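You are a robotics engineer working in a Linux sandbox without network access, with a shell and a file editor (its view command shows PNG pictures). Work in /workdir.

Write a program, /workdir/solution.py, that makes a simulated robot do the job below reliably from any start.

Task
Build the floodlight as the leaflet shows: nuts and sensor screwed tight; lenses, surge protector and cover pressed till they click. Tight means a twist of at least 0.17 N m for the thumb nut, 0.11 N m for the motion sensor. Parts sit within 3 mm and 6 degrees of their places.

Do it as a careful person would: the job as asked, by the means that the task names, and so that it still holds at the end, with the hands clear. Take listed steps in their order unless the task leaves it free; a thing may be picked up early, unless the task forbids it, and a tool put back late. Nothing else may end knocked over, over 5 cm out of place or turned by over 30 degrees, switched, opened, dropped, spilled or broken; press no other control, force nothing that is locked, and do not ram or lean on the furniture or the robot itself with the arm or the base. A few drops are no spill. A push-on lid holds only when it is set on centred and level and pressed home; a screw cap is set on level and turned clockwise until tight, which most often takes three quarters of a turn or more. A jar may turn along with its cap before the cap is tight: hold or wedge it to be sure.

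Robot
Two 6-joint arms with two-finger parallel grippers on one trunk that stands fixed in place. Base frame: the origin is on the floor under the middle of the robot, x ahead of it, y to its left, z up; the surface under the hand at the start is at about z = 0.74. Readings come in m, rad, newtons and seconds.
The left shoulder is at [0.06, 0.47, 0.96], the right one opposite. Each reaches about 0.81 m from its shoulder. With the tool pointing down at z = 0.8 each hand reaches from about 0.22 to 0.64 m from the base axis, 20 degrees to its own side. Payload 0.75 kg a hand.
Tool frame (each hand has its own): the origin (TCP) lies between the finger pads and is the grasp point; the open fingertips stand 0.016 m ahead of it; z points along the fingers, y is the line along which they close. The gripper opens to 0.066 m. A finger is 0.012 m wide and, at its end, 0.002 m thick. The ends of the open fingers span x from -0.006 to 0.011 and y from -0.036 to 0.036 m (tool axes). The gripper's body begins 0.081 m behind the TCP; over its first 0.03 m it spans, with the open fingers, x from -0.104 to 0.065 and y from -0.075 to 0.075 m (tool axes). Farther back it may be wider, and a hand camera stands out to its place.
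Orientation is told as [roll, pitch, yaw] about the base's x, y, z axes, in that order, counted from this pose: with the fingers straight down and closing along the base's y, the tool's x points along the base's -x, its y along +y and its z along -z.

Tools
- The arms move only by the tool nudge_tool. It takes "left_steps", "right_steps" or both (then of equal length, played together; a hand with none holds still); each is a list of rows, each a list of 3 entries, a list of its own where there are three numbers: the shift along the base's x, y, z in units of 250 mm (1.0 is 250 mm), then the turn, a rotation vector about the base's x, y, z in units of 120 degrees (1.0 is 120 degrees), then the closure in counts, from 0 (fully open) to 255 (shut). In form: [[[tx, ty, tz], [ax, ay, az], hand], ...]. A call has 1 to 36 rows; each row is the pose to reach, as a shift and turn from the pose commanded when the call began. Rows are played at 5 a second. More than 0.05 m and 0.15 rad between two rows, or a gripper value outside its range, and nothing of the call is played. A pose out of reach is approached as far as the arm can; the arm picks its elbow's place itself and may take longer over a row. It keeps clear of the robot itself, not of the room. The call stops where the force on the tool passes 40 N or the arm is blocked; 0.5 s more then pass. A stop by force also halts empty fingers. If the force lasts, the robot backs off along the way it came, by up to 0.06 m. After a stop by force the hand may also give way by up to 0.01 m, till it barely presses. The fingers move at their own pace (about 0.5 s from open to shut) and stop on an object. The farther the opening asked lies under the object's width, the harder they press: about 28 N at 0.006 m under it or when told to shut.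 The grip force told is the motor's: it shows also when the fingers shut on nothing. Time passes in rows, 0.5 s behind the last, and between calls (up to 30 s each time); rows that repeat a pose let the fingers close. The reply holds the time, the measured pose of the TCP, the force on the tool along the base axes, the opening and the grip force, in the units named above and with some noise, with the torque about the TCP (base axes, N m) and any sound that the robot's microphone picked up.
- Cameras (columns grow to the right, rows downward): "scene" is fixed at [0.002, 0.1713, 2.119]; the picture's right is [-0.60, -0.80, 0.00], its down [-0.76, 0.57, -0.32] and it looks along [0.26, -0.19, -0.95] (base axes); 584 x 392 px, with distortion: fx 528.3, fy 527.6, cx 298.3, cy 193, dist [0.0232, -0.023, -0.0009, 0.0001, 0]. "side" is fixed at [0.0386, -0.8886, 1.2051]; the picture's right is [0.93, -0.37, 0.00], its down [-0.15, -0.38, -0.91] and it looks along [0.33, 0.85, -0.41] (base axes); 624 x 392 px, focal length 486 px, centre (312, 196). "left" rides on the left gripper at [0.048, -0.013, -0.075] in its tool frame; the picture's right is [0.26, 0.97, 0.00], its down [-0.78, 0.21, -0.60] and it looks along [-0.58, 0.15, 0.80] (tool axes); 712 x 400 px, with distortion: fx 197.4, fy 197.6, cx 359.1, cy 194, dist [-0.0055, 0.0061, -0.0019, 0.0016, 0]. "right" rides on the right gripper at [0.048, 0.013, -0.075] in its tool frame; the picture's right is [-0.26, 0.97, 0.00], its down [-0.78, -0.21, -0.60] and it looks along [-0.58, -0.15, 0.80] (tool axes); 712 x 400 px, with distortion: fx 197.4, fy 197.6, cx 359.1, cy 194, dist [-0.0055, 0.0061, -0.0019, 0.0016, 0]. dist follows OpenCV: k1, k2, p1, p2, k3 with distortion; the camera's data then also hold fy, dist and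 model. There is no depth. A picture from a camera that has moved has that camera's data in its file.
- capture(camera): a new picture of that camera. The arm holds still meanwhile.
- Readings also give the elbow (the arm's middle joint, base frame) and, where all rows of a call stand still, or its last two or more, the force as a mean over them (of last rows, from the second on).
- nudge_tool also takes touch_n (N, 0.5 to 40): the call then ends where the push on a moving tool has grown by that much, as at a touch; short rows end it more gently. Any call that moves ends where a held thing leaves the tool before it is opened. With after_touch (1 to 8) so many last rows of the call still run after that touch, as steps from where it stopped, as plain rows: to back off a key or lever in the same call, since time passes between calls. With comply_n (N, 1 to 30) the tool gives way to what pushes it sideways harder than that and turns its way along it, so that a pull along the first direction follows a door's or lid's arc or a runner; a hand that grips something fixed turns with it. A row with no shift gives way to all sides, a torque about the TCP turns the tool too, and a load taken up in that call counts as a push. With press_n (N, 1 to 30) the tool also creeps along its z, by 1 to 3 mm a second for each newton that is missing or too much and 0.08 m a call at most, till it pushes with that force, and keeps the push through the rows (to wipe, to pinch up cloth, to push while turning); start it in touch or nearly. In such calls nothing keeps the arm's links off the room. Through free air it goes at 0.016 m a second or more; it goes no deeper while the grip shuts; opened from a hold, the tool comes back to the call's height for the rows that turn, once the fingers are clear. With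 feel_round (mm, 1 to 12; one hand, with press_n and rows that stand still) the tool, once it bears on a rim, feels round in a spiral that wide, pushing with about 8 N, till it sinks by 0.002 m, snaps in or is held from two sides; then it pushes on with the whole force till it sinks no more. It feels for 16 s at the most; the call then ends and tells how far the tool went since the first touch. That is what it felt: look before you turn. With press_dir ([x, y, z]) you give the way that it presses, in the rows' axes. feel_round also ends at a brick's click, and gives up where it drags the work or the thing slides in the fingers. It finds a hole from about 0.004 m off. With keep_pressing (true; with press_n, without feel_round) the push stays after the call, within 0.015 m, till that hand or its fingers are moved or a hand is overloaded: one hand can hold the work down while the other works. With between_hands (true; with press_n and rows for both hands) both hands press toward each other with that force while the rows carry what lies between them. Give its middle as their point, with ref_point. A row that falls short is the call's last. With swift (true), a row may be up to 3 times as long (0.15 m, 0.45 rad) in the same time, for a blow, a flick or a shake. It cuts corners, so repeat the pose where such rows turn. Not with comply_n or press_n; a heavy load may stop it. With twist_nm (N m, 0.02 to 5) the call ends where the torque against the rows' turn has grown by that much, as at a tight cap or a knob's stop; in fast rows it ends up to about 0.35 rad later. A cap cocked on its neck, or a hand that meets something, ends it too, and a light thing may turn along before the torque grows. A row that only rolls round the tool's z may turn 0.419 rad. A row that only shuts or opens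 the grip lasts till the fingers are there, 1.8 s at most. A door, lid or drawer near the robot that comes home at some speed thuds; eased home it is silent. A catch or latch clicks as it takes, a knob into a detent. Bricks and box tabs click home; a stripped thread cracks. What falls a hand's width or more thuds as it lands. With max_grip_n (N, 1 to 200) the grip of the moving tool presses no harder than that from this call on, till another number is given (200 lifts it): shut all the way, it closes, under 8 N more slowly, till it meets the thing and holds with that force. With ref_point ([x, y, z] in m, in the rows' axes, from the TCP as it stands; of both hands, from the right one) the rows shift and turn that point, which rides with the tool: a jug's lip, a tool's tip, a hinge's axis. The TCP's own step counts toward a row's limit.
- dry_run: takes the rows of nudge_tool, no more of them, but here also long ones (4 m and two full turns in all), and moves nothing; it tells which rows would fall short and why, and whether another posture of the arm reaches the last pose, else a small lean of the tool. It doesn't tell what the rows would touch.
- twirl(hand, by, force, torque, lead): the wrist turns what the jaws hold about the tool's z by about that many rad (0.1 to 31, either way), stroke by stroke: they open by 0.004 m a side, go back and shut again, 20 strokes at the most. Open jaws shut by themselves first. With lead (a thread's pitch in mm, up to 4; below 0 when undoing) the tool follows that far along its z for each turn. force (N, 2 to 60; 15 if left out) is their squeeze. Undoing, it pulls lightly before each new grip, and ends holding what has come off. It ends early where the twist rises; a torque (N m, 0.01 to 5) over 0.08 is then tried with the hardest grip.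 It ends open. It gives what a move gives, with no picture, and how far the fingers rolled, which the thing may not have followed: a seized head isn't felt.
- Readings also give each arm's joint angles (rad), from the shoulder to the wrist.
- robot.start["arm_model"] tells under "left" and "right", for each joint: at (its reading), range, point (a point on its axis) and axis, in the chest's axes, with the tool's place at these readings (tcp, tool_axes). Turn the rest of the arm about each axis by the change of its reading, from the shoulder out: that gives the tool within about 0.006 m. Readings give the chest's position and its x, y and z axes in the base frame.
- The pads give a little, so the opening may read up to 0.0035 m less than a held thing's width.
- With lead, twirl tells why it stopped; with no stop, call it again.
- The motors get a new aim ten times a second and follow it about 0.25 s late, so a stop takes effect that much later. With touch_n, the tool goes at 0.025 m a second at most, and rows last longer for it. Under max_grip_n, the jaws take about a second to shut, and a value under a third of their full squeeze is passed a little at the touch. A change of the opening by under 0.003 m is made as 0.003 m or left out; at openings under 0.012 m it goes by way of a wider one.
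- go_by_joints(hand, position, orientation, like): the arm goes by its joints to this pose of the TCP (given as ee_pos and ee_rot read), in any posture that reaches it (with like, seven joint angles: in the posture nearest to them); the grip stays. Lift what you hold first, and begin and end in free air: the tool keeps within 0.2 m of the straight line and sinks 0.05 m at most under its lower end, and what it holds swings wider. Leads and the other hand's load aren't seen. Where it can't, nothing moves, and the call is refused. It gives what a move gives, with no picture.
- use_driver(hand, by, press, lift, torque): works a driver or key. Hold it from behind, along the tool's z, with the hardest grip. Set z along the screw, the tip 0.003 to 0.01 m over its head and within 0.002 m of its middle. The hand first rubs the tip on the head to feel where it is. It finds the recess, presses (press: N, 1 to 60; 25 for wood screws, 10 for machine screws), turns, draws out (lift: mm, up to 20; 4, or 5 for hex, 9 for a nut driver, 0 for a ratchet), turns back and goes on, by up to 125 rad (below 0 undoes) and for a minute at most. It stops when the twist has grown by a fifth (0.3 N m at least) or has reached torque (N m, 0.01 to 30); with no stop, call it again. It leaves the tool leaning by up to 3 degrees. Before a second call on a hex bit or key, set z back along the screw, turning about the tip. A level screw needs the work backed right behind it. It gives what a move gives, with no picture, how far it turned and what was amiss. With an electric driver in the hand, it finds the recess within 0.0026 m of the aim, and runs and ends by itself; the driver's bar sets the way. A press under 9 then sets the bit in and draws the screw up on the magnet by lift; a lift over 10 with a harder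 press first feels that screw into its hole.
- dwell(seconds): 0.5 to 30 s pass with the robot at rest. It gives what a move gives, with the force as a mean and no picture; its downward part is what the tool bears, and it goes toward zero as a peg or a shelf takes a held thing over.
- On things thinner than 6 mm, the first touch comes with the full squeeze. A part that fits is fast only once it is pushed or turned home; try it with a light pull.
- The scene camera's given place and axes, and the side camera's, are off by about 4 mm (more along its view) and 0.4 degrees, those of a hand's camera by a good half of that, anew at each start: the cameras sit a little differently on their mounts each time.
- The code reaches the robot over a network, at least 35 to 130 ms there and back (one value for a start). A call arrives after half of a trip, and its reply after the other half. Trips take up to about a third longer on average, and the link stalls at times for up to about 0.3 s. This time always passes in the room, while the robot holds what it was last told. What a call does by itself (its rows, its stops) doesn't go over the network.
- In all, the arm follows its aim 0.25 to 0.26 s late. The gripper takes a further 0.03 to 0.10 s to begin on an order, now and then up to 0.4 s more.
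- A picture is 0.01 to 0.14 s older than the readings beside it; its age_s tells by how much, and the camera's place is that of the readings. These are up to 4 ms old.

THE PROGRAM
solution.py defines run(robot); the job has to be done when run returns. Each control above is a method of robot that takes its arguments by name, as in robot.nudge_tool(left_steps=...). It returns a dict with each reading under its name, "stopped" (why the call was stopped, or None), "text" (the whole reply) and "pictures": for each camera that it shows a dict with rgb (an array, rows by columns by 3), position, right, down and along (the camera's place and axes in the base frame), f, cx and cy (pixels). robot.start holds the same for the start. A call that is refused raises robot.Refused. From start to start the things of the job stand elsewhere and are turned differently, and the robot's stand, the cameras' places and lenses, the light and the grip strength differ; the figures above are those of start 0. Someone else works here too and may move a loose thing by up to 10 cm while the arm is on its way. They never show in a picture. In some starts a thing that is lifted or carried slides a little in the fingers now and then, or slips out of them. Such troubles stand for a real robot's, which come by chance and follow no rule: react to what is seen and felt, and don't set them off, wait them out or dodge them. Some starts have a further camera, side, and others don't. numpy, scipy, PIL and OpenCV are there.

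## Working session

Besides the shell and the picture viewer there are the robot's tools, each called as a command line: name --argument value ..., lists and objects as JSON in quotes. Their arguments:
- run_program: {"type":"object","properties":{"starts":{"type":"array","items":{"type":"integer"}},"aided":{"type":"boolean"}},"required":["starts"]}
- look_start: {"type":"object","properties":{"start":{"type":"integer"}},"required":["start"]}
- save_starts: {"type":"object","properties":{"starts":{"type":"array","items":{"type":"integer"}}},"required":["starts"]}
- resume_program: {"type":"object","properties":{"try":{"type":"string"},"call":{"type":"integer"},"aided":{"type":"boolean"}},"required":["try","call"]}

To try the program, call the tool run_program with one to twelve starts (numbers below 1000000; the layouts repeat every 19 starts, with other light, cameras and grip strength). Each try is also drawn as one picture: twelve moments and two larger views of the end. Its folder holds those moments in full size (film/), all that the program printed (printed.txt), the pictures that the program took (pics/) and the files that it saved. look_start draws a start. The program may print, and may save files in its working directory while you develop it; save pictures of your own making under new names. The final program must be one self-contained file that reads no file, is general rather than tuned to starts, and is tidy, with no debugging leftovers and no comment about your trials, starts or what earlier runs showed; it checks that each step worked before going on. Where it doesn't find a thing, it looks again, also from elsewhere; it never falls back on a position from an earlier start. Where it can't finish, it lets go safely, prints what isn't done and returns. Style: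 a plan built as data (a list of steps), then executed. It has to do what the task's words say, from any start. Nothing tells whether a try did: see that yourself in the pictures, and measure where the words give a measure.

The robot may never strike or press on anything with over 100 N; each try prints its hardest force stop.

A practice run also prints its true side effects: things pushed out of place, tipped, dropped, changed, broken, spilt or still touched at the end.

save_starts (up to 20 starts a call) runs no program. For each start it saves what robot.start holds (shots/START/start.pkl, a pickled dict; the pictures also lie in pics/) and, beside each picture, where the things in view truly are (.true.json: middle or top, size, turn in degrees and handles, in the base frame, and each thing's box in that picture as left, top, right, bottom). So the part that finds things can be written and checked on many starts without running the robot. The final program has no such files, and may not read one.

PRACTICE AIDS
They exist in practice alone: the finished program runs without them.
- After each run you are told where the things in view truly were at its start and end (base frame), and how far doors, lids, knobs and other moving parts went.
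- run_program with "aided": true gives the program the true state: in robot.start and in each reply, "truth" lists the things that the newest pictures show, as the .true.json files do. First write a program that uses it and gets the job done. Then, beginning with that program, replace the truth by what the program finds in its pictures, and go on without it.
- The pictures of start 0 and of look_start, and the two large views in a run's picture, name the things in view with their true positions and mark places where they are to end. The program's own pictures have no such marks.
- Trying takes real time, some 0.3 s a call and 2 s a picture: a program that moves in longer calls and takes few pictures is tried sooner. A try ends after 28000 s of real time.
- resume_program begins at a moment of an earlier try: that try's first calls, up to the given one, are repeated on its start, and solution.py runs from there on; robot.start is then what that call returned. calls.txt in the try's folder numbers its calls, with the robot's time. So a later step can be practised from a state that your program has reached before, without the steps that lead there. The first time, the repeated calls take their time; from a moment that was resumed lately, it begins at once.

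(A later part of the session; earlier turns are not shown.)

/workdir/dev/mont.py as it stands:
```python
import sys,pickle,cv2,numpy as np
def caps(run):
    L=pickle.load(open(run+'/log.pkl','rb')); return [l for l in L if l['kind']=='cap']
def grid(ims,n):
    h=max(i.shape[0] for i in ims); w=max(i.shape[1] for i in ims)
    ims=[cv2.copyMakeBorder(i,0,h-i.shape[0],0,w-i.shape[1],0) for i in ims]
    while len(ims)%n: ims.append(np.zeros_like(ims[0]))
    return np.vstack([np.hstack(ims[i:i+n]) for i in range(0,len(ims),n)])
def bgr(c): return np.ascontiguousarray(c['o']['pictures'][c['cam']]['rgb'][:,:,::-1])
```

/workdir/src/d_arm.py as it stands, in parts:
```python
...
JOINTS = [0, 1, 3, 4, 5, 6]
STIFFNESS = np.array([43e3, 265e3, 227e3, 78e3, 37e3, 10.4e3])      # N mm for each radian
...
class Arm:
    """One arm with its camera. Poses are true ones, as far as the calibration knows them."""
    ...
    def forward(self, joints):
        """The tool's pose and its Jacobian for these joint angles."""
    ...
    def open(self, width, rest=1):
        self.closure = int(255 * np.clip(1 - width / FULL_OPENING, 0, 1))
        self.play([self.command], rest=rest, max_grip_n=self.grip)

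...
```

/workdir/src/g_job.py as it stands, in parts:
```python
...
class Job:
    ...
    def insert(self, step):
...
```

View /workdir/runs/024_start2/film.png

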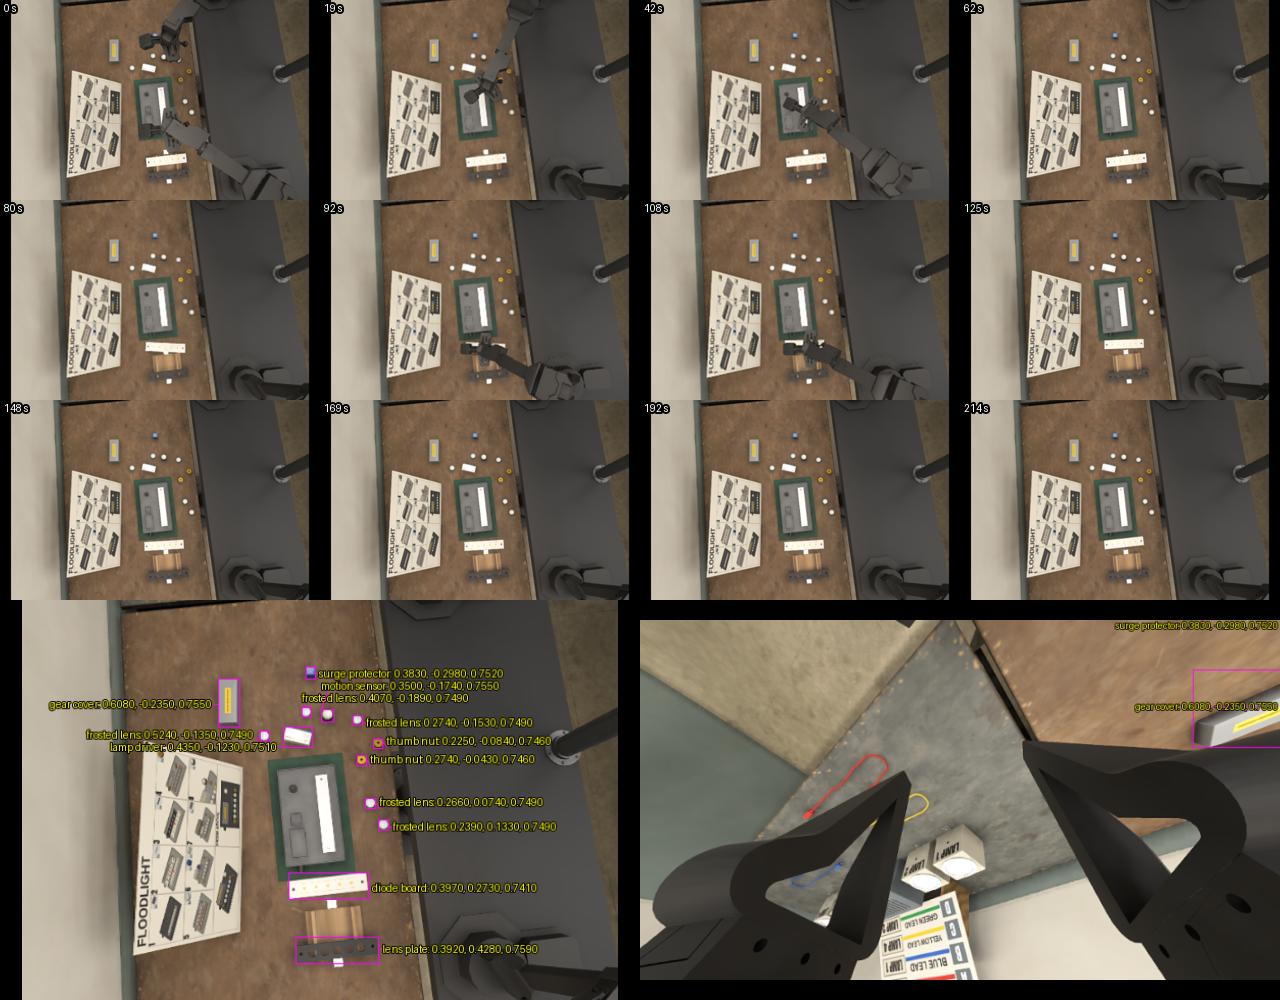

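```bash
cd /workdir && ./lg 024_start2 0 1 "TEXT" | cut -c1-150 | sed -n '42,62p'; echo; ./lg 024_start4 2 4 " st | mv |open|fit" | cut -c1-150 | head -70
```

```text
 57 102.5 PICK diode board [400. 280. 756.] left lean 0.00 yaw -5.63 cost 0.31
 58 108.1 mv l [374. 283. 868.] miss [-1.2 0.5 0.3 0.2 0.1 0. ] e [0 2 18 -2 3 3]
 59 108.1 fit board/0 1.00 [1.1 -0.5 -15.3 0. -0. 0.4]
 59 108.1 found [399.4 279. 740.7] true [-4.4 2. -0.7 0. -6. ]
 60 110.2 mv l [399. 279. 770.] miss [-0.5 0.4 1.7 0.1 0.1 -0. ] e [2 0 17 -1 6 0]
 61 110.2 fit board/0 0.98 [-0.2 0.6 -0.6 0.2 -0. 0. ]
 61 110.2 found [400. 279.1 740.1] true [-5. 1.9 -0.1 0. -6. ]
 62 111.5 mv l [400. 279. 762.] miss [0.1 -0.1 1.8 -0. -0. -0.1] e [1 0 16 1 4 -2]
 63 112.2 st [0.8 -0.6 2.9 0. ] e [1 -1 11 2 13 -2] F [-9 5 9]
 64 113.0 st [1.1 -0.6 2.9 0.1] e [1 -3 11 2 15 0] F [-12 7 11]
 65 113.8 st [1.2 -0.6 2.8 0.2] e [1 -3 11 2 16 2] F [-13 6 15]
 66 114.5 st [1.2 -0.6 2.8 0.2] e [1 -3 11 1 17 5] F [-11 5 11]
 67 115.3 st [1.3 -0.6 2.8 0.4] e [2 -2 10 -1 19 14] F [-4 1 14]
 68 116.1 st [1.3 -0.6 2.8 0.4] e [2 -3 10 -2 20 20] F [-10 6 17]
 69 116.8 st [1.3 -0.6 2.8 0.4] e [2 -3 10 -3 20 26] F [-11 5 18]
 70 118.4 open (0,) 0.00 25.50
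 70 118.4 TROUBLE the diode board isn't in the fingers
 71 119.8 open (8.0,) 8.40 1.30
 72 121.5 mv l [407. 277. 803.] miss [1.9 -0.8 -0.9 -0.2 -0.3 0.1] e [1 31 12 0 -6 1]
 73 124.5 mv l [297. 596. 1011.] miss [-3. -3.9 0.6 0.1 -0.2 0.2] e [9 5 18 0 1 11]
 74 124.5 fit body 0.58 [-0.1 0.1 0. -0. 0. 0. ]

 86 130.4 STEP 2 thumb nut
 88 135.4 SURVEY 11 of 11 [] body [419.3 89.9 0. ] []
 88 135.4 PICK thumb nut [266. 204. 740.] left lean 0.00 yaw -45.00 cost 0.09
 90 140.8 found [266.8 204.1 739.5] true [1.2 0.9 0.5 0. -18. ]
 92 142.5 found [266.9 203.9 739.3] true [1.1 1.1 0.7 0. -18. ]
 97 148.3 held [-0. -0.6 19.7] part [-34.5 -87.3 71.8 0.1 0.3 -150.1] true [3.1 0.8 -0.8 0. -33. ]
 99 150.2 held [0.1 -0.8 19.5] part [-36.2 -87.9 62.3 -0.5 0.8 -150.2] true [4.2 0.5 -1.3 1. -33. ]
 109 161.1 turn -2.65 0.00 g 9.70 w 24.2 tq 0.01 e [1 12 3 0 3 1] at [-1.3 1.1 10. ] [6.4 -1.2 5.2 2. 178. ]
 112 166.7 turn 5.41 2.65 g 0.10 w 40.2 tq -0.10 e [1 12 6 1 2 -10] at [0. -1.4 1.9] [27.4 -24.2 -21.8 169. -140. ]
 119 175.2 TROUBLE the thumb nut isn't in the fingers
 121 178.3 PICK thumb nut [382. 2. 783.] left lean 0.00 yaw -59.97 cost 1.56
 123 183.7 TROUBLE the thumb nut isn't where it was seen
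 125 188.1 SURVEY 11 of 11 BAD [('thumb nut', array([388., 454.]))] body [420.1 89.2 0.3] []
 125 188.1 PICK thumb nut [460. 294. 740.] left lean 0.00 yaw -30.00 cost 0.29
 127 195.9 found [461.9 297. 739.5] true [1.1 -0. 0.5 0. 33. ]
 129 198.2 found [461.3 296.7 739.8] true [1.7 0.3 0.2 0. 33. ]
 134 204.3 held [-0.7 -0.6 20.1] part [-37. -90.4 71.2 0.3 -0.2 -150.3] true [3.3 -0.2 -1.2 0. 3. ]
 136 206.3 held [-0.7 -0.8 20.1] part [-37.4 -87.4 60.9 -1. 0.7 -150.1] true [3.9 0.4 -0.9 1. 3. ]
 149 219.3 turn -2.65 0.00 g 8.90 w 24.4 tq 0.07 e [4 12 9 0 6 7] at [-0. -1.4 7.8] [3.9 1.2 3.2 0. -139. ]
 151 224.0 turn 5.41 2.65 g 0.10 w 40.2 tq -0.03 e [2 13 14 1 -5 -3] at [-1. -0.8 5.8] [3.9 1.2 4.2 0. -139. ]
 155 230.7 turn -5.41 2.65 g 5.30 w 24.0 tq 0.04 e [4 15 10 -2 -2 4] at [0.8 -0.1 6.4] [2.6 0.7 4.1 0. -85. ]
 157 235.4 turn 5.41 8.07 g 0.10 w 41.2 tq -0.02 e [3 15 13 -2 0 -2] at [0.5 -1.4 5.7] [2.6 0.7 4.1 0. -85. ]
 161 242.6 turn -5.41 8.07 g 8.30 w 24.0 tq 0.08 e [4 17 13 -1 1 8] at [1.3 -1.5 4.4] [2.7 0.8 2.9 0. -28. ]
 163 247.3 turn 5.41 13.48 g 0.10 w 41.2 tq 0.00 e [3 18 8 -1 1 0] at [0.3 -0.1 5.5] [2.7 0.8 2.9 0. -28. ]
 167 254.2 turn -5.41 13.48 g 8.80 w 24.0 tq 0.04 e [4 18 11 -3 -2 4] at [0.8 -0. 4.7] [2.4 0.7 2. 0. 26. ]
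 169 258.9 turn 5.41 18.88 g 0.10 w 41.0 tq -0.03 e [3 19 6 -2 0 -3] at [0.5 0.8 5.4] [2.4 0.7 2. 0. 26. ]
 175 267.8 turn -5.41 18.88 g 8.30 w 24.4 tq 0.07 e [3 26 13 3 -1 7] at [1.1 -1. 7.5] [2.3 0.7 0.8 0. 78. ]
 178 273.5 turn 5.41 24.29 g 0.00 w 40.4 tq -0.27 e [-31 15 11 -10 8 -26] at [-20.5 -5.7 -0.9] [5.3 -12.3 0.8 0. 80. ]
 188 285.9 turn -5.41 24.29 g 8.20 w 24.0 tq 0.10 e [14 24 14 1 5 10] at [8.9 -2.1 7.3] [1.7 -6.8 2.3 0. 138. ]
 190 290.6 turn 5.42 29.70 g 0.20 w 41.2 tq -0.02 e [0 23 10 -2 0 -2] at [0.5 0.1 9.2] [1.7 -6.8 2.3 0. 140. ]
 196 299.1 turn -5.42 29.70 g 8.70 w 24.4 tq 0.04 e [0 22 13 -1 -7 3] at [0.3 0.5 8. ] [4.1 -0.1 -0.2 0. -169. ]
 198 303.8 turn 5.41 35.12 g 0.00 w 40.4 tq -0.11 e [0 21 13 2 -2 -11] at [0.9 -0.4 8.8] [4.1 -0.1 -0.2 0. -169. ]
 202 308.5 turn -1.58 35.12 g 5.50 w 24.4 tq 0.05 e [1 21 11 0 0 5] at [0.7 -0.3 9.3] [4.2 0.3 -0. 0. 110. ]
 204 310.6 turn -0.20 36.70 g 31.80 w 23.6 tq 0.10 e [2 19 15 -1 -3 10] at [0.7 -0.5 9.3] [4.2 0.3 -0. 0. 98. ]
 205 311.6 turn -0.20 36.90 g 32.00 w 23.6 tq 0.07 e [1 20 12 -1 1 7] at [0.6 -0.8 9.3] [4.2 0.3 -0. 0. 87. ]
 206 312.6 turn -0.20 37.10 g 31.70 w 23.6 tq 0.07 e [1 20 13 -2 0 7] at [0.5 -0.9 9.2] [4.2 0.3 -0. 0. 75. ]
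 207 313.5 turn -0.20 37.30 g 31.80 w 23.6 tq 0.07 e [1 20 12 -1 2 7] at [0.4 -0.8 9.2] [4.2 0.3 -0. 0. 63. ]
 208 314.5 turn -0.20 37.50 g 31.80 w 23.6 tq 0.08 e [0 20 13 0 2 7] at [0.2 -0.9 9.2] [4.2 0.3 -0. 0. 52. ]
 209 315.4 turn -0.20 37.70 g 32.10 w 23.6 tq 0.00 e [0 20 12 -1 1 0] at [0.1 -0.8 9.3] [4.2 0.3 -0. 0. 40. ]
 210 316.6 turn -0.20 37.90 g 31.40 w 23.6 tq 0.07 e [0 21 11 -1 3 7] at [-0. -0.8 9.3] [4.2 0.3 -0. 0. 29. ]
 211 317.5 turn -0.20 38.10 g 31.20 w 23.6 tq 0.07 e [0 20 12 -1 2 7] at [-0.2 -0.8 9.4] [4.2 0.3 -0. 0. 17. ]
 212 318.5 turn -0.20 38.30 g 31.10 w 23.6 tq 0.14 e [-1 20 13 1 0 13] at [-0.2 -0.6 9.3] [4.2 0.3 -0. 0. 6. ]
 213 319.4 turn -0.06 38.50 g 31.30 w 23.6 tq 0.18 e [-1 20 13 1 1 18] at [-0.1 -0.7 9.3] [4.2 0.3 -0. 0. 3. ]
 214 320.4 turn -0.06 38.56 g 30.90 w 23.6 tq 0.17 e [-1 20 12 2 1 16] at [-0.2 -0.8 9.4] [4.2 0.3 -0. 0. 0. ]
 215 321.4 turn -0.06 38.62 g 31.60 w 23.6 tq 0.28 e [0 19 13 -1 0 27] at [-0.2 -0.7 9.4] [4.2 0.3 -0. 0. -3. ]
 216 322.4 turn -0.06 38.68 g 32.10 w 23.6 tq 0.29 e [0 20 13 -2 1 28] at [-0.3 -0.8 9.4] [4.2 0.3 -0. 0. -6. ]
 217 323.3 turn -0.06 38.74 g 30.80 w 23.6 tq 0.36 e [0 20 13 -2 0 35] at [-0.4 -0.7 9.3] [4.2 0.3 -0. 0. -8. ]
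 218 324.3 turn -0.06 38.80 g 31.80 w 23.6 tq 0.33 e [-2 19 14 2 -2 32] at [-0.5 -0.6 9.2] [4.2 0.3 -0. 0. -11. ]
 219 325.2 turn 0.03 38.86 g 30.80 w 23.6 tq 0.02 e [-1 19 15 -1 -3 2] at [-0.4 -0.6 9.3] [4.2 0.3 -0. 0. -11. ]
 222 328.4 DONE thumb nut true [3.9 -0.1 0. 0. -11. ]
 222 328.4 STEP 3 thumb nut
 224 333.9 SURVEY 10 of 10 BAD [('thumb nut', array([388., 454.]))] body [417.5 73. 2. ] []
 224 333.9 PICK thumb nut [388. 454. 740.] left lean 0.00 yaw -0.00 cost 0.05
 226 341.2 TROUBLE the thumb nut isn't where it was seen
 228 344.2 SURVEY 10 of 10 BAD [('thumb nut', array([388., 314.]))] body [417.6 73. 2. ] []
 228 344.2 PICK thumb nut [388. 314. 740.] left lean 0.00 yaw -30.00 cost 0.09
 230 351.8 TROUBLE the thumb nut isn't where it was seen
 236 364.7 SURVEY 10 of 10 BAD [('thumb nut', array([434., 346.]))] body [417.5 73. 2. ] (array([420., 83., 766.]), -88.0, 0)
 236 364.7 PICK thumb nut [434. 346. 740.] left lean 0.00 yaw -15.00 cost 0.16
 238 367.1 TROUBLE the thumb nut isn't where it was seen
 244 380.4 SURVEY 10 of 10 BAD [('thumb nut', array([434., 346.]))] body [417.6 73. 1.9] (array([420., 83., 766.]), -88.0, 0)
 244 380.4 PICK thumb nut [434. 346. 740.] left lean 0.00 yaw -15.00 cost 0.16
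 246 382.7 TROUBLE the thumb nut isn't where it was seen
 250 392.6 SURVEY 10 of 10 BAD [('thumb nut', array([434., 436.]))] body [417.5 73. 2. ] (array([420., 83., 766.]), -88.0, 0)
 250 392.6 PICK thumb nut [434. 436. 740.] left lean 0.00 yaw -0.00 cost 0.12
 252 395.0 TROUBLE the thumb nut isn't where it was seen
 258 407.8 SURVEY 10 of 10 BAD [('thumb nut', array([434., 436.]))] body [417.6 73.1 2. ] (array([420., 83., 766.]), -88.0, 0)
 258 407.8 PICK thumb nut [434. 436. 740.] left lean 0.00 yaw -0.00 cost 0.12
 260 410.3 TROUBLE the thumb nut isn't where it was seen
 266 423.0 SURVEY 10 of 10 BAD [('thumb nut', array([384., 324.]))] body [417.5 73. 2. ] (array([420., 83., 766.]), -88.0, 0)
```

```bash
cd /workdir && ./lg 024_start4 2 3 "xxx" | cut -c1-150 | awk '($1>=97 && $1<=113) || ($1>=169 && $1<=181)'
```

```text
 97 148.3 fit body 0.72 [-1.3 -0.2 1.8 0.2 0.7 0.3]
 97 148.3 fit nut/1 0.83 [0.6 0.9 0.1 0.1 0.1 -0. ]
 97 148.3 held [-0. -0.6 19.7] part [-34.5 -87.3 71.8 0.1 0.3 -150.1] true [3.1 0.8 -0.8 0. -33. ]
 98 150.2 mv l [382. 1. 822.] miss [-0.5 -0.4 -1.6 0.2 -0.1 -0.2] e [4 9 14 -3 0 0]
 99 150.2 fit body 0.76 [-0.5 -0. 1.7 0.3 0.8 0. ]
 99 150.2 fit nut/1 0.82 [0.2 -0.1 0.2 0.1 0. 0. ]
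 99 150.2 held [0.1 -0.8 19.5] part [-36.2 -87.9 62.3 -0.5 0.8 -150.2] true [4.2 0.5 -1.3 1. -33. ]
 100 151.5 st [0.2 -1.9 2.4 -0. ] e [4 2 11 -3 0 1] F [1 -2 4] z 60.2 true [4.2 0.7 -1.2 1. -33. ]
 101 152.3 st [0.2 -0.6 1.6 -0. ] e [3 12 11 0 -3 -1] F [-6 7 0] z 59.4 true [4.2 0.5 -1.4 1. -32. ]
 102 153.1 st [0.1 0.5 1.9 0.1] e [2 12 12 0 0 0] F [-6 8 0] z 59.7 true [4.3 1.3 -1.7 1. -32. ]
 103 154.0 st 1 [0.2 1. -1. 0.1] e [1 6 8 -1 3 1] F [-4 6 6] z 50.8 true [4.2 0.8 -0.8 1. -32. ]
 104 154.8 st 1 [1.2 -0.7 6.9 0.1] e [2 -6 7 -1 4 1] F [-1 0 11] z 50.6 true [4.2 1.5 -0.6 1. -32. ]
 105 155.5 st 1 [1.3 -0.9 6.9 0.1] e [1 -6 8 -1 3 1] F [0 1 11] z 50.6 true [4.1 0.7 -0.6 1. -32. ]
 106 156.3 st 4 [1.4 -1.1 6.6 0. ] e [2 -10 0 -1 6 0] F [-10 16 13] z 50.4 true [4.1 0.9 -1.4 2. -32. ]
 107 157.2 st 0 [0.1 0. 0.3 -0.1] e [2 13 1 -1 5 -1] F [8 -11 5] z 50.7 true [4. 0.8 -1.7 2. -32. ]
 108 158.9 open (0,) 24.20 10.40
 109 161.1 turn -2.65 0.00 g 9.70 w 24.2 tq 0.01 e [1 12 3 0 3 1] at [-1.3 1.1 10. ] [6.4 -1.2 5.2 2. 178. ]
 110 162.2 open (40.5,) 40.20 0.20
 111 163.2 st [0.9 0.2 -1.1 -0. ] e [2 3 13 -5 -7 0] F [3 -5 4] z 45.2 true [26.3 -25.1 -23.2 169. -140. ]
 112 166.7 turn 5.41 2.65 g 0.10 w 40.2 tq -0.10 e [1 12 6 1 2 -10] at [0. -1.4 1.9] [27.4 -24.2 -21.8 169. -140. ]
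 113 166.7 fit body 0.86 [1.7 0.2 0.8 0. 0.3 -0.3]
 169 258.9 turn 5.41 18.88 g 0.10 w 41.0 tq -0.03 e [3 19 6 -2 0 -3] at [0.5 0.8 5.4] [2.4 0.7 2. 0. 26. ]
 170 258.9 fit body 0.86 [0.1 -0. 0.8 -0. 0.4 -0. ]
 171 260.2 st [-1.1 0.7 -4. 0. ] e [3 17 20 1 -14 -4] F [7 -13 -2] z 41.1 true [2.9 -0.8 3.9 0. 26. ]
 172 261.2 st [0. 0.4 1.5 0.1] e [1 36 10 3 -3 -4] F [15 -23 -4] z 46.5 true [1.7 -0.5 -1.5 0. 26. ]
 173 262.0 st 0 [-0.3 0.4 -0.9 -0.1] e [1 25 17 3 -7 -6] F [-3 4 -4] z 45.6 true [2. -0.9 -0.6 0. 26. ]
 174 264.1 open (0,) 24.40 8.80
 175 267.8 turn -5.41 18.88 g 8.30 w 24.4 tq 0.07 e [3 26 13 3 -1 7] at [1.1 -1. 7.5] [2.3 0.7 0.8 0. 78. ]
 176 268.9 open (40.5,) 40.40 0.10
 177 269.9 st [-0.1 0.4 -2.6 0.3] e [3 9 8 -3 0 3] F [-9 14 2] z 42.4 true [2.7 -0.8 1.6 0. 78. ]
 178 273.5 turn 5.41 24.29 g 0.00 w 40.4 tq -0.27 e [-31 15 11 -10 8 -26] at [-20.5 -5.7 -0.9] [5.3 -12.3 0.8 0. 80. ]
 179 273.5 fit body 0.57 [-1.8 -8.4 -1.4 0. 0.1 1.7]
 180 275.1 st [10.8 21.4 -4.6 0.8] e [-37 37 17 -26 5 -13] F [6 0 -6] z 38.0 true [-6.3 -29.1 6. 0. 80. ]
 181 276.1 st [-11.6 -0.7 0.8 -0.2] e [-7 35 13 -8 -7 5] F [16 -20 -5] z 43.3 true [13.4 -7.3 0.7 0. 78. ]
```

```bash
cd /workdir && cat dev/lib.py && cat > dev/k1.py <<'EOF'
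import sys,pickle,glob,numpy as np
sys.path.insert(0,'/workdir/dev')
from lib import *
np.set_printoptions(suppress=True,linewidth=200,precision=2)
rows=[]
for d in sorted(glob.glob('/workdir/runs/024_*')):
    L=pickle.load(open(d+'/log.pkl','rb'))
    class R: start=L[0]['o']
    arms={n:Arm(R,n) for n in('left','right')}
    last=None
    for l in L:
        if l['kind']=='call': last=l
        if l['kind']=='play' and last['name']=='nudge_tool':
            n=l['arm']; o=last['o']; a=arms[n]
            T,J=a.forward(l['q'])
            rows.append(dict(run=d[-8:],n=l['n'],arm=n,q=l['q'],cmd=l['cmd'][-1],T=T,J=J,Tc=a.forward(l['cmd'][-1])[0],F=np.array(o[n+'_contact_force']),M=np.array(o[n+'_torque']),rows=last['kw'][n+'_steps'],clock=o['clock'],raw=np.array(o[n+'_joint angles'])[JOINTS],pos=o[n+'_ee_pos'],rot=o[n+'_ee_rot']))
pickle.dump(rows,open('/tmp/k1.pkl','wb')); print(len(rows)); print(last['o']['text'])
EOF
python dev/k1.py
```

```text
import glob,sys,pickle,json,os
sys.path.insert(0,'/workdir/dev')
for _f in sorted(glob.glob('/workdir/src/*.py')): exec(compile(open(_f).read(),_f,'exec'),globals())
from mont import grid,caps
np.set_printoptions(suppress=True,linewidth=200,precision=2)
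def draw(view,items,scene=(),sc=2,crop=None,gamma=.8):
    im=cv2.resize((255*(view.rgb/255)**gamma).astype(np.uint8)[:,:,::-1],None,fx=sc,fy=sc,interpolation=cv2.INTER_CUBIC)
    for i,(sh,fr) in enumerate(items):
        e=view.edges(sh,fr,[x for j,x in enumerate(items) if j!=i]+list(scene))
        if not len(e.points): continue
        off,st=view.measure(e,2)
        for (x,y),r,s in zip(e.pixels,off,st): cv2.circle(im,(int((x+.5)*sc),int((y+.5)*sc)),1,(0,255,0) if abs(r)<.8 and s>4 else (0,0,255),-1)
    if crop is not None:
        x,y,w,h=crop; x=int(np.clip(x-w/2,0,view.rgb.shape[1]-w)); y=int(np.clip(y-h/2,0,view.rgb.shape[0]-h)); im=im[int(y*sc):int((y+h)*sc),int(x*sc):int((x+w)*sc)]
    return np.ascontiguousarray(im[::-1,::-1])
def start(s): return pickle.load(open(f'/workdir/shots/{s}/start.pkl','rb'))
def truth(s):
    seen={}
    for f in glob.glob(f'/workdir/shots/{s}/pics/*.true.json'):
        for t in json.load(open(f))['things']: seen[t['name'],tuple(t['centre'])]=t
    return list(seen.values())
def nominal_mount(n):
    s=1 if n=='left' else -1
    return pose((47.7,-12.6*s,-75.15),rotation_vector(np.array([[.2562*s,.9666,0],[-.7755,.2056*s,-.5969],[-.577,.1529*s,.8023]]).T))
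5325
clock: 1033.4
left_ee_pos: [0.282, 0.6074, 1.0121]
left_ee_rot: [0.027, -0.038, 0.389]
left_contact_force: [-6.7, -4.8, -5.3]
left_torque: [0.24, -0.21, -0.05]
left_gripper_width: 0.0387
left_grip_force: 0.0
left_joint angles: [-0.539, -0.337, 0.0, 2.079, -0.021, 1.358, -0.147]
left_elbow: [0.023, 0.4481, 1.2629]
right_ee_pos: [0.2775, -0.5982, 1.0165]
right_ee_rot: [-0.03, -0.04, -0.476]
right_contact_force: [-0.4, -0.2, 0.4]
right_torque: [-0.01, 0.0, -0.03]
right_gripper_width: 0.0385
right_grip_force: 0.0
right_joint angles: [-0.51, -0.368, 0.0, 2.091, -0.028, 1.379, -0.028]
right_elbow: [0.014, -0.4441, 1.2611]
left joints allow a turn about the tool's z of: [2.793, -3.142]
chest position: [-0.0, 0.0001, 0.96]
chest axes: [[1.0, 0.0, 0.0], [0.0, 1.0, 0.0], [0.0, 0.0, 1.0]]
```

```bash
cd /workdir && cat > dev/k2.py <<'EOF'
import sys,pickle,glob,numpy as np
sys.path.insert(0,'/workdir/dev')
from lib import *
np.set_printoptions(suppress=True,linewidth=220,precision=1)
R=pickle.load(open('/tmp/k1.pkl','rb'))
for r in R:
    r['tau']=-(r['J'].T@np.r_[r['F'],r['M']*1000])/STIFFNESS*1000   # mrad
    r['lead']=(r['cmd']-r['q'])*1000
for r0,r in zip(R,R[1:]):
    if r['run'].endswith('_start0') and 334<=r['n']<=353:
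        res=(r['tau']-r['lead'])
        print(r['n'],len(r['rows']),'dcmd',(r['cmd']-r0['cmd'])*1000,'lead',r['lead'],'tau',r['tau'],'res',res,'cart',r['J']@res/1000*[1,1,1,1000,1000,1000])
EOF
python dev/k2.py | sed 's/  */ /g'
```

```text
335 3 dcmd [ 0.9 43.2 1.8 -0. -45. -0.2] lead [-1. -1.6 -5.5 -4.4 -4.5 6.7] tau [ 0.5 3.5 -0.5 2.1 -14.3 9. ] res [ 1.5 5.1 5. 6.6 -9.9 2.3] cart [-1.5 0.7 -2.5 3.5 1.3 -6.4]
336 1 dcmd [ 0. 11.4 0. -4.4 -16.3 6.2] lead [ 2.1 -3.5 -6.9 -12. -7.5 17.8] tau [ -3.7 3.7 -4.8 1.5 -29.5 10.7] res [ -5.9 7.2 2.1 13.5 -21.9 -7.1] cart [ 2.1 0. -2.6 10.4 -9.9 -10.3]
337 1 dcmd [ 0. -5.3 0. -0.5 -5.2 2.3] lead [ 1.7 -9. -6.6 -1.5 -1.7 -2.9] tau [ 7.8 1.3 0.8 -0. -6.2 -6.9] res [ 6.1 10.4 7.4 1.4 -4.5 -3.9] cart [-4.9 0.7 -4.7 -3.5 12.8 8.8]
338 1 dcmd [ 0. 0. 0. 6.5 2.6 -12.9] lead [ 1.6 -9.6 -6.4 2.4 6.2 -6.7] tau [-4.6 3.2 9. 0.9 18.2 7.2] res [-6.1 12.8 15.4 -1.5 12.1 13.9] cart [-10.6 -5.8 -7.2 -12.3 38.3 -18.7]
339 1 dcmd [ 0. 0. 0. 4.4 6.1 -6.2] lead [ 1.4 -8.9 -6.8 0.5 8.5 2.5] tau [-2.5 -1.1 3.9 1.6 21.7 9.3] res [-3.9 7.9 10.7 1.1 13.2 6.8] cart [ -8.2 -3.9 -4.7 -8.7 30.6 -11.6]
340 1 dcmd [ 0. 0. 0. -0.4 3.6 5. ] lead [ 2.5 -9.1 -6.8 -8.6 6.2 11.1] tau [ 1.8 -0.3 3. 2. 17.6 9.2] res [-0.7 8.8 9.8 10.7 11.4 -1.9] cart [-8.3 -1.8 -4.8 -3.6 30.3 -7.7]
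341 3 dcmd [0. 0. 0. 0. 0. 0.] lead [ 2.3 -9.3 -6.2 -7.6 3.9 8.1] tau [ 5.5 1. 0.4 -1.1 5.5 -11.5] res [ 3.2 10.3 6.7 6.5 1.6 -19.6] cart [-5.6 0. -4.6 -3.2 18.4 17.3]
342 13 dcmd [ 659.1 497.3 -1229.6 -5.9 734.7 -383.8] lead [ -0.1 -5.5 -15.3 -0.6 -1.8 0.8] tau [ -2.3 -8.8 -24.1 -0.4 -104.8 1. ] res [ -2.2 -3.3 -8.7 0.2 -102.9 0.2] cart [ 14.2 18.7 5.1 95.1 -64.6 -2.4]
344 4 dcmd [ 5.9 13.6 18.1 -10.3 -33.7 12.6] lead [ 6.2 -8.2 0. -3.7 -5.1 9.3] tau [ 9.2 10.3 5.7 0.5 -7.4 -2.1] res [ 3. 18.5 5.6 4.2 -2.3 -11.4] cart [ -4.2 -1.7 -12.1 -16.1 15.2 13.2]
346 1 dcmd [ 0. 12.5 0. 5.5 -8.8 1.2] lead [ 4. -8.7 -0.3 2.5 -6.5 -1.9] tau [ 1.3 7.2 5. -0.7 -0.9 -1.9] res [-2.7 15.9 5.3 -3.2 5.6 -0. ] cart [ -1.1 -5.4 -10.6 -23.9 12.5 -1.7]
347 1 dcmd [ 0. -2.4 0. 2.7 -4.6 -5.6] lead [ 2.7 -11.5 -1.2 1.8 -10.7 -2.5] tau [ -7.2 2.5 -5.1 0. -42.2 3.4] res [ -9.9 13.9 -3.9 -1.7 -31.4 5.9] cart [ 7.9 1.1 -6.5 17. -13.2 -15.1]
348 1 dcmd [ 0. 0. 0. -2.1 -4.5 -0.5] lead [ 3.1 -12.4 -0.7 -1.9 -5.1 -2.4] tau [ 2.2 8.6 10.3 -0.5 24.7 -0.3] res [-1. 21. 10.9 1.3 29.8 2.1] cart [ -6.6 -10.3 -15.5 -50.3 35.8 -3.6]
349 1 dcmd [ 0. 0. 0. -2.4 2.4 -0.6] lead [ 2.8 -12.5 -1.5 -3.6 -1.1 0.5] tau [ 6.3 7.5 9.8 0.2 25.7 -2.1] res [ 3.5 20. 11.3 3.8 26.8 -2.7] cart [ -8.7 -8.1 -15. -46.2 35.5 4.8]
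350 2 dcmd [ 0. -26.8 0. -2.5 7.8 2.2] lead [ 2.9 -38.8 -4.7 -6.2 5.7 3.9] tau [ 9.4 -1.2 15.1 -0.1 93.9 -5.5] res [ 6.5 37.7 19.7 6.1 88.2 -9.4] cart [ -20.3 -21.3 -28. -117.5 86.1 13.8]
351 1 dcmd [ 0. -1.6 0. -2.5 3.8 3. ] lead [ 2.9 -39.7 -4.4 -8.7 8.6 7. ] tau [-11.9 -0.8 19. -3.3 115.5 -2.4] res [-14.8 38.9 23.4 5.5 106.9 -9.4] cart [ -13. -32.3 -29.9 -137.4 98.9 -7.4]
352 1 dcmd [ 0. 0.1 0. -2.5 2.9 3. ] lead [ 2.8 -39.8 -2.8 -3. 2.1 6.4] tau [14.1 -5. 9.7 1.6 75.1 0.3] res [11.2 34.8 12.5 4.5 73. -6.1] cart [-19.1 -15.4 -23.9 -97.5 70.8 15.1]
353 4 dcmd [ 0. 41.7 1.3 3.2 -11.1 0.6] lead [ 3.4 0.5 -10.3 -0.7 2.7 3.8] tau [ 8.7 11.4 -0.2 0.9 -44. -2.7] res [ 5.3 10.9 10.1 1.6 -46.7 -6.5] cart [ -0.2 5.7 -8.7 21.9 -13.2 11.8]
```

```bash
cd /workdir && cat > dev/k2.py <<'EOF'
import sys,pickle,glob,numpy as np
sys.path.insert(0,'/workdir/dev')
from lib import *
np.set_printoptions(suppress=True,linewidth=220,precision=1)
R=pickle.load(open('/tmp/k1.pkl','rb'))
for r in R:
    arm=r['T'][:3,2]*-200
    r['tau']=-(r['J'].T@np.r_[r['F'],np.cross(arm,r['F'])])/STIFFNESS*1000   # mrad
    r['lead']=(r['cmd']-r['q'])*1000
for r0,r in zip(R,R[1:]):
    if r['run'].endswith('_start0') and 334<=r['n']<=353 or r['run'].endswith('_start4') and 165<=r['n']<=178:
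        res=(r['tau']-r['lead'])
        print(r['n'],len(r['rows']),'dcmd',(r['cmd']-r0['cmd'])*1000,'dq',(r['q']-r0['q'])*1000,'lead',r['lead'],'tau',r['tau'][:3],'res',res[:3],'M',r['M']*100)
EOF
python dev/k2.py | sed 's/  */ /g'
```

```text
335 3 dcmd [ 0.9 43.2 1.8 -0. -45. -0.2] dq [ 0.1 42.9 -0.2 0.5 -42.7 -2.4] lead [-1. -1.6 -5.5 -4.4 -4.5 6.7] tau [2.5 5.5 1.8] res [3.5 7.1 7.4] M [-20. 27. 9.]
336 1 dcmd [ 0. 11.4 0. -4.4 -16.3 6.2] dq [ -3.1 13.3 1.4 3.2 -13.2 -4.9] lead [ 2.1 -3.5 -6.9 -12. -7.5 17.8] tau [-1.1 7.8 -0. ] res [-3.2 11.4 6.9] M [-17. 30. 11.]
337 1 dcmd [ 0. -5.3 0. -0.5 -5.2 2.3] dq [ 0.4 0.2 -0.3 -11.1 -11.1 23.1] lead [ 1.7 -9. -6.6 -1.5 -1.7 -2.9] tau [6. 2.2 1.8] res [ 4.3 11.3 8.4] M [-7. 34. -7.]
338 1 dcmd [ 0. 0. 0. 6.5 2.6 -12.9] dq [ 0.1 0.6 -0.2 2.6 -5.3 -9. ] lead [ 1.6 -9.6 -6.4 2.4 6.2 -6.7] tau [-2.8 0.6 6. ] res [-4.4 10.3 12.4] M [-18. 30. 7.]
339 1 dcmd [ 0. 0. 0. 4.4 6.1 -6.2] dq [ 0.1 -0.7 0.4 6.3 3.8 -15.4] lead [ 1.4 -8.9 -6.8 0.5 8.5 2.5] tau [-0.4 -4.1 0.4] res [-1.9 4.8 7.2] M [ 1. -37. 9.]
340 1 dcmd [ 0. 0. 0. -0.4 3.6 5. ] dq [-1. 0.1 0. 8.8 5.9 -3.6] lead [ 2.5 -9.1 -6.8 -8.6 6.2 11.1] tau [ 3.7 -2.7 0.1] res [1.2 6.3 7. ] M [ 5. -37. 9.]
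341 3 dcmd [0. 0. 0. 0. 0. 0.] dq [ 0.2 0.2 -0.6 -1. 2.3 3. ] lead [ 2.3 -9.3 -6.2 -7.6 3.9 8.1] tau [ 2.7 0.3 -0.5] res [0.4 9.6 5.8] M [ 13. -28. -12.]
342 13 dcmd [ 659.1 497.3 -1229.6 -5.9 734.7 -383.8] dq [ 661.5 493.5 -1220.4 -12.9 740.4 -376.5] lead [ -0.1 -5.5 -15.3 -0.6 -1.8 0.8] tau [-2. 5.9 -7. ] res [-1.9 11.4 8.4] M [ 21. -14. 1.]
344 4 dcmd [ 5.9 13.6 18.1 -10.3 -33.7 12.6] dq [ -0.5 16.3 2.8 -7.2 -30.4 4.1] lead [ 6.2 -8.2 0. -3.7 -5.1 9.3] tau [ 8.6 11.3 6.9] res [ 2.4 19.5 6.9] M [-23. 27. -2.]
346 1 dcmd [ 0. 12.5 0. 5.5 -8.8 1.2] dq [ 2.2 13. 0.3 -0.8 -7.4 12.4] lead [ 4. -8.7 -0.3 2.5 -6.5 -1.9] tau [0.9 7.3 5.1] res [-3.1 16. 5.4] M [-26. 26. -2.]
347 1 dcmd [ 0. -2.4 0. 2.7 -4.6 -5.6] dq [ 1.3 0.3 0.9 3.5 -0.4 -4.9] lead [ 2.7 -11.5 -1.2 1.8 -10.7 -2.5] tau [-6.5 8.4 1.7] res [-9.2 19.8 2.9] M [-31. 10. 3.]
348 1 dcmd [ 0. 0. 0. -2.1 -4.5 -0.5] dq [ -0.4 0.9 -0.5 1.5 -10.1 -0.6] lead [ 3.1 -12.4 -0.7 -1.9 -5.1 -2.4] tau [2.2 5.2 6.2] res [-0.9 17.6 6.9] M [-24. 26. 0.]
349 1 dcmd [ 0. 0. 0. -2.4 2.4 -0.6] dq [ 0.3 0.1 0.8 -0.7 -1.6 -3.5] lead [ 2.8 -12.5 -1.5 -3.6 -1.1 0.5] tau [5.8 3.9 5.6] res [ 3. 16.4 7.1] M [-26. 26. -2.]
350 2 dcmd [ 0. -26.8 0. -2.5 7.8 2.2] dq [-0.1 -0.4 3.2 0.1 1. -1.2] lead [ 2.9 -38.8 -4.7 -6.2 5.7 3.9] tau [ 8.3 -14.3 -0.3] res [ 5.5 24.5 4.4] M [32. -7. -5.]
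351 1 dcmd [ 0. -1.6 0. -2.5 3.8 3. ] dq [ 0. -0.8 -0.3 0. 1. -0. ] lead [ 2.9 -39.7 -4.4 -8.7 8.6 7. ] tau [-11.9 -16.9 0.1] res [-14.7 22.8 4.5] M [ 32. -12. -2.]
352 1 dcmd [ 0. 0.1 0. -2.5 2.9 3. ] dq [ 0. 0.2 -1.6 -8.2 9.4 3.5] lead [ 2.8 -39.8 -2.8 -3. 2.1 6.4] tau [ 14.8 -15.5 -2.6] res [11.9 24.3 0.2] M [23. -4. 1.]
353 4 dcmd [ 0. 41.7 1.3 3.2 -11.1 0.6] dq [ -0.5 1.4 8.8 0.9 -11.7 3.3] lead [ 3.4 0.5 -10.3 -0.7 2.7 3.8] tau [ 7.6 17.6 7. ] res [ 4.2 17. 17.3] M [-26. 23. -3.]
165 1 dcmd [ 0. 0. 0. 0. -2.1 -0. ] dq [-0.1 -0.3 1. -0. -0.7 -0. ] lead [ -2.7 -17.3 -8.6 1.3 -2. -0.1] tau [-10. 2.3 2.8] res [-7.3 19.6 11.4] M [23. 28. -1.]
166 2 dcmd [0. 0. 0. 0. 0. 0.] dq [ 1.1 0.3 -0.5 3.8 -2.7 -3.1] lead [ -3.8 -17.6 -8.2 -2.5 0.7 3. ] tau [-18.9 0.4 7.9] res [-15.1 18.1 16. ] M [41. 10. -4.]
167 15 dcmd [ 0. 0. 0. 0. 0. -5405.] dq [ -0.3 -0.1 2.6 -5.5 -1.1 -5398.1] lead [ -3.5 -17.5 -10.7 3. 1.8 -3.9] tau [-2.7 -0.5 3.5] res [ 0.8 17. 14.3] M [41. 12. 0.]
168 2 dcmd [0. 0. 0. 0. 0. 0.] dq [-0.3 -1. 1.6 2. -1.4 -2.9] lead [ -3.3 -16.5 -12.4 0.9 3.2 -1. ] tau [-5.7 1.9 -2.5] res [-2.4 18.5 9.9] M [ 1. -11. 1.]
169 15 dcmd [ 0. 0. 0. 0. 0. 5407.6] dq [ -0.4 2.2 -6.3 -1. 2.8 5403.6] lead [ -2.9 -18.7 -6. 1.9 0.5 3. ] tau [ 3.7 -2.2 4.8] res [ 6.5 16.5 10.8] M [30. 16. -4.]
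171 1 dcmd [ 0. 0. 0. -1.9 4.8 0.5] dq [-0.3 -1.3 13.8 0.7 -8.7 -0.7] lead [ -2.6 -17.5 -19.8 -0.7 13.9 4.2] tau [-16.9 -5.5 3.5] res [-14.3 12. 23.3] M [16. -4. -7.]
172 2 dcmd [ 0. -23.2 0. -1.8 2.7 0.1] dq [ -1.4 -4.5 -10.2 0.3 13.4 0.6] lead [ -1.2 -36.1 -9.6 -2.8 3.2 3.8] tau [ -3.6 -14.2 4.1] res [-2.4 21.9 13.8] M [25. 22. 4.]
173 1 dcmd [ 0. 9. 0. 0. -2. -0.] dq [-0.2 -1.9 6.9 0.6 -5.7 -2.4] lead [ -0.9 -25.2 -16.5 -3.4 6.9 6.1] tau [-3.4 -6.8 -6.5] res [-2.4 18.4 10. ] M [-23. -26. -2.]
174 2 dcmd [0. 0. 0. 0. 0. 0.] dq [ 3. -0.3 -1.3 -1.2 3.4 6.4] lead [ -3.9 -25. -15.2 -2.1 3.6 -0.2] tau [-3.8 0.6 -7.6] res [ 0.1 25.6 7.6] M [-46. -19. 5.]
175 15 dcmd [ 0. 0. 0. 0. 0. -5410.3] dq [ -0.8 0.6 -2.6 0.8 2.7 -5403.6] lead [ -3.1 -25.6 -12.6 -2.9 0.9 -7. ] tau [ 5. -1.9 1.7] res [ 8.1 23.6 14.3] M [30. 17. 2.]
176 2 dcmd [0. 0. 0. 0. 0. 0.] dq [-0.1 0.3 -6.3 -4.5 5.1 -9.7] lead [ -3. -25.8 -6.3 1.6 -4.2 2.7] tau [-0.2 -4.2 0.5] res [ 2.8 21.7 6.7] M [35. 13. -2.]
177 2 dcmd [ 0. 26.6 0. 0.1 -4.8 -0.1] dq [ 0.5 9.3 2.1 -1.7 -9.4 6. ] lead [-3.5 -8.5 -8.4 3.4 0.4 -3.4] tau [ 7.3 6.9 -3.4] res [10.8 15.4 5. ] M [-27. -9. 5.]
178 15 dcmd [ 0. 0. 0. 0. 0. 5408.9] dq [ -34.2 6.4 2.7 -6.9 8.3 5380.1] lead [ 30.8 -14.9 -11.1 10.3 -7.9 25.5] tau [46.3 8.1 5.7] res [15.5 23. 16.8] M [ 6. 9. -20.]
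```

```bash
cd /workdir && cat > dev/k3.py <<'EOF'
import sys,pickle,glob,numpy as np
sys.path.insert(0,'/workdir/dev')
from lib import *
np.set_printoptions(suppress=True,linewidth=220,precision=2)
R=pickle.load(open('/tmp/k1.pkl','rb'))
for r in R: r['lead']=(r['cmd']-r['q'])*1000
P=[(a,b) for a,b in zip(R,R[1:]) if a['run']==b['run'] and a['arm']==b['arm']]
size=lambda b: np.linalg.norm(np.array(b['rows'][-1][0]))*250
rot=lambda b: np.linalg.norm(np.array(b['rows'][-1][1]))*120
def stat(name,S):
    A=np.array([a['lead'] for a,b in S]); B=np.array([b['lead'] for a,b in S])
    ok=(np.abs(A[:,3:]).max(1)<20)&(np.abs(B[:,3:]).max(1)<20); A=A[ok]; B=B[ok]
    print(name,len(A),'std',B.std(0),'corr',np.array([np.corrcoef(A[:,j],B[:,j])[0,1] for j in range(6)]),'dstd',(B-A).std(0))
stat('zero',[(a,b) for a,b in P if size(b)<1e-6 and rot(b)<1e-6 and b['rows'][-1][2]<255])
for lo,hi in((1e-6,.5),(.5,1),(1,2),(2,4),(4,8),(8,20),(20,80),(80,900)):
    stat('%g-%g'%(lo,hi),[(a,b) for a,b in P if lo<size(b)<hi and (rot(b)<3 or hi>20)])
S=[(a,b) for a,b in P if 1e-6<size(b)<3 and rot(b)<2 and len(b['rows'])==1]
for j in(3,4,5):
    X=np.array([[a['lead'][j],(b['cmd']-a['cmd'])[j]*1000,1] for a,b in S]); y=np.array([(b['q']-a['q'])[j]*1000 for a,b in S])
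    c=np.linalg.lstsq(X,y,rcond=None)[0]; print(j,c,(y-X@c).std())
for run in sorted({r['run'] for r in R}):
    print(run,*[np.array([b['lead'][3:] for a,b in P if b['run']==run and b['arm']==n and size(b)>20]).std(0) for n in('left','right')])
B=np.array([b['lead'] for a,b in P if size(b)>20]); print(np.corrcoef(B.T)); print(np.percentile(B,[1,5,25,50,75,95,99],axis=0))
EOF
python dev/k3.py | sed 's/  */ /g'
```

```text
zero 336 std [3.35 5.22 5.01 2.64 3.91 3.69] corr [0.83 0.97 0.9 0.59 0.56 0.55] dstd [1.94 1.34 2.34 2.24 3.88 4.85]
1e-06-0.5 341 std [ 2.15 12.31 6.68 3.23 5.94 4.48] corr [0.99 1. 0.98 0.89 0.91 0.87] dstd [0.32 0.89 1.49 1.52 2.48 2.24]
0.5-1 364 std [ 2.19 13.05 6.43 3.8 5.85 4.33] corr [0.96 1. 0.94 0.74 0.76 0.68] dstd [0.62 1.08 2.15 2.66 3.99 3.44]
1-2 231 std [ 2.34 13.15 8.32 4.3 6.21 4.68] corr [0.95 0.98 0.95 0.73 0.74 0.68] dstd [0.75 2.34 2.55 3.03 4.33 3.64]
2-4 316 std [3.3 9.75 7.66 4.05 5.98 4.35] corr [0.96 0.88 0.96 0.78 0.72 0.67] dstd [0.89 4.72 2.3 2.64 4.44 3.55]
4-8 676 std [2.78 9.52 7.19 3.42 5.57 4.03] corr [0.94 0.8 0.84 0.69 0.64 0.66] dstd [0.97 6.02 4.09 2.67 4.54 3.33]
8-20 660 std [ 2.71 15.64 9.51 3.19 5.78 3.88] corr [0.76 0.55 0.72 0.59 0.53 0.55] dstd [ 1.86 13.55 7.04 2.83 5.77 3.74]
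20-80 542 std [ 2.43 16.29 7.76 3.03 5.28 4.31] corr [0.28 0.09 0.39 0.16 0.17 0.24] dstd [ 3.65 21.5 10.3 4.2 7.25 5.42]
80-900 531 std [4.11 6.8 8.46 2.87 5.88 5.17] corr [ 0.01 -0.18 0.12 0.06 0.11 0. ] dstd [ 5.26 18.65 11.01 3.97 7.37 6.95]
3 [0.29 0.72 0.06] 2.2907605632561534
4 [ 0.17 0.56 -0.14] 3.38404717817733
5 [0.1 0.8 0.24] 3.3671935430198148
4_start0 [1.97 5.68 4.23] [2.19 4.42 3.44]
4_start1 [5.34 7.27 7.04] [3.39 6.94 4. ]
4_start2 [2.13 5.14 4.39] [1.9 5.28 2.85]
4_start3 [2.89 4.91 4.25] [2.93 4.61 4.47]
4_start4 [4.6 5.71 5.39] [1.88 5.14 7.22]
4_start5 [4.4 6.68 5.23] [1.86 5.56 4.51]
4_start6 [4.35 7.02 7.05] [3.32 6.83 6.05]
4_start7 [2.52 4.76 4.5 ] [2.87 4.33 4.78]
4_start8 [2.88 4.85 4.23] [2.04 5.19 3.66]
4_start9 [5.1 6. 7.59] [2.51 5.83 4.81]
_start10 [2.14 4.77 4.93] [2.98 5.16 4.56]
_start11 [2.59 5.51 4.61] [2.73 5.26 4.56]
[[ 1. -0.05 0.06 -0.19 -0.02 0.6 ]
 [-0.05 1. -0.24 0.04 0.14 -0.03]
 [ 0.06 -0.24 1. -0.1 -0.65 0.02]
 [-0.19 0.04 -0.1 1. -0.01 -0.61]
 [-0.02 0.14 -0.65 -0.01 1. 0.01]
 [ 0.6 -0.03 0.02 -0.61 0.01 1. ]]
[[ -9.04 -45.36 -34.76 -10.04 -12.49 -11.89]
 [ -6. -41.33 -25.77 -4.28 -9.1 -7.91]
 [ -2.09 -13.93 -17.25 -1.09 -3.97 -2.92]
 [ -0.15 -5.92 -11.91 0.56 0.05 -0.36]
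 [ 1.78 -1.74 -5.49 2.21 3.77 2.59]
 [ 4.86 4.63 2.04 4.92 9.67 8.19]
 [ 8.64 10.6 6.96 7.48 13.89 14.95]]
```

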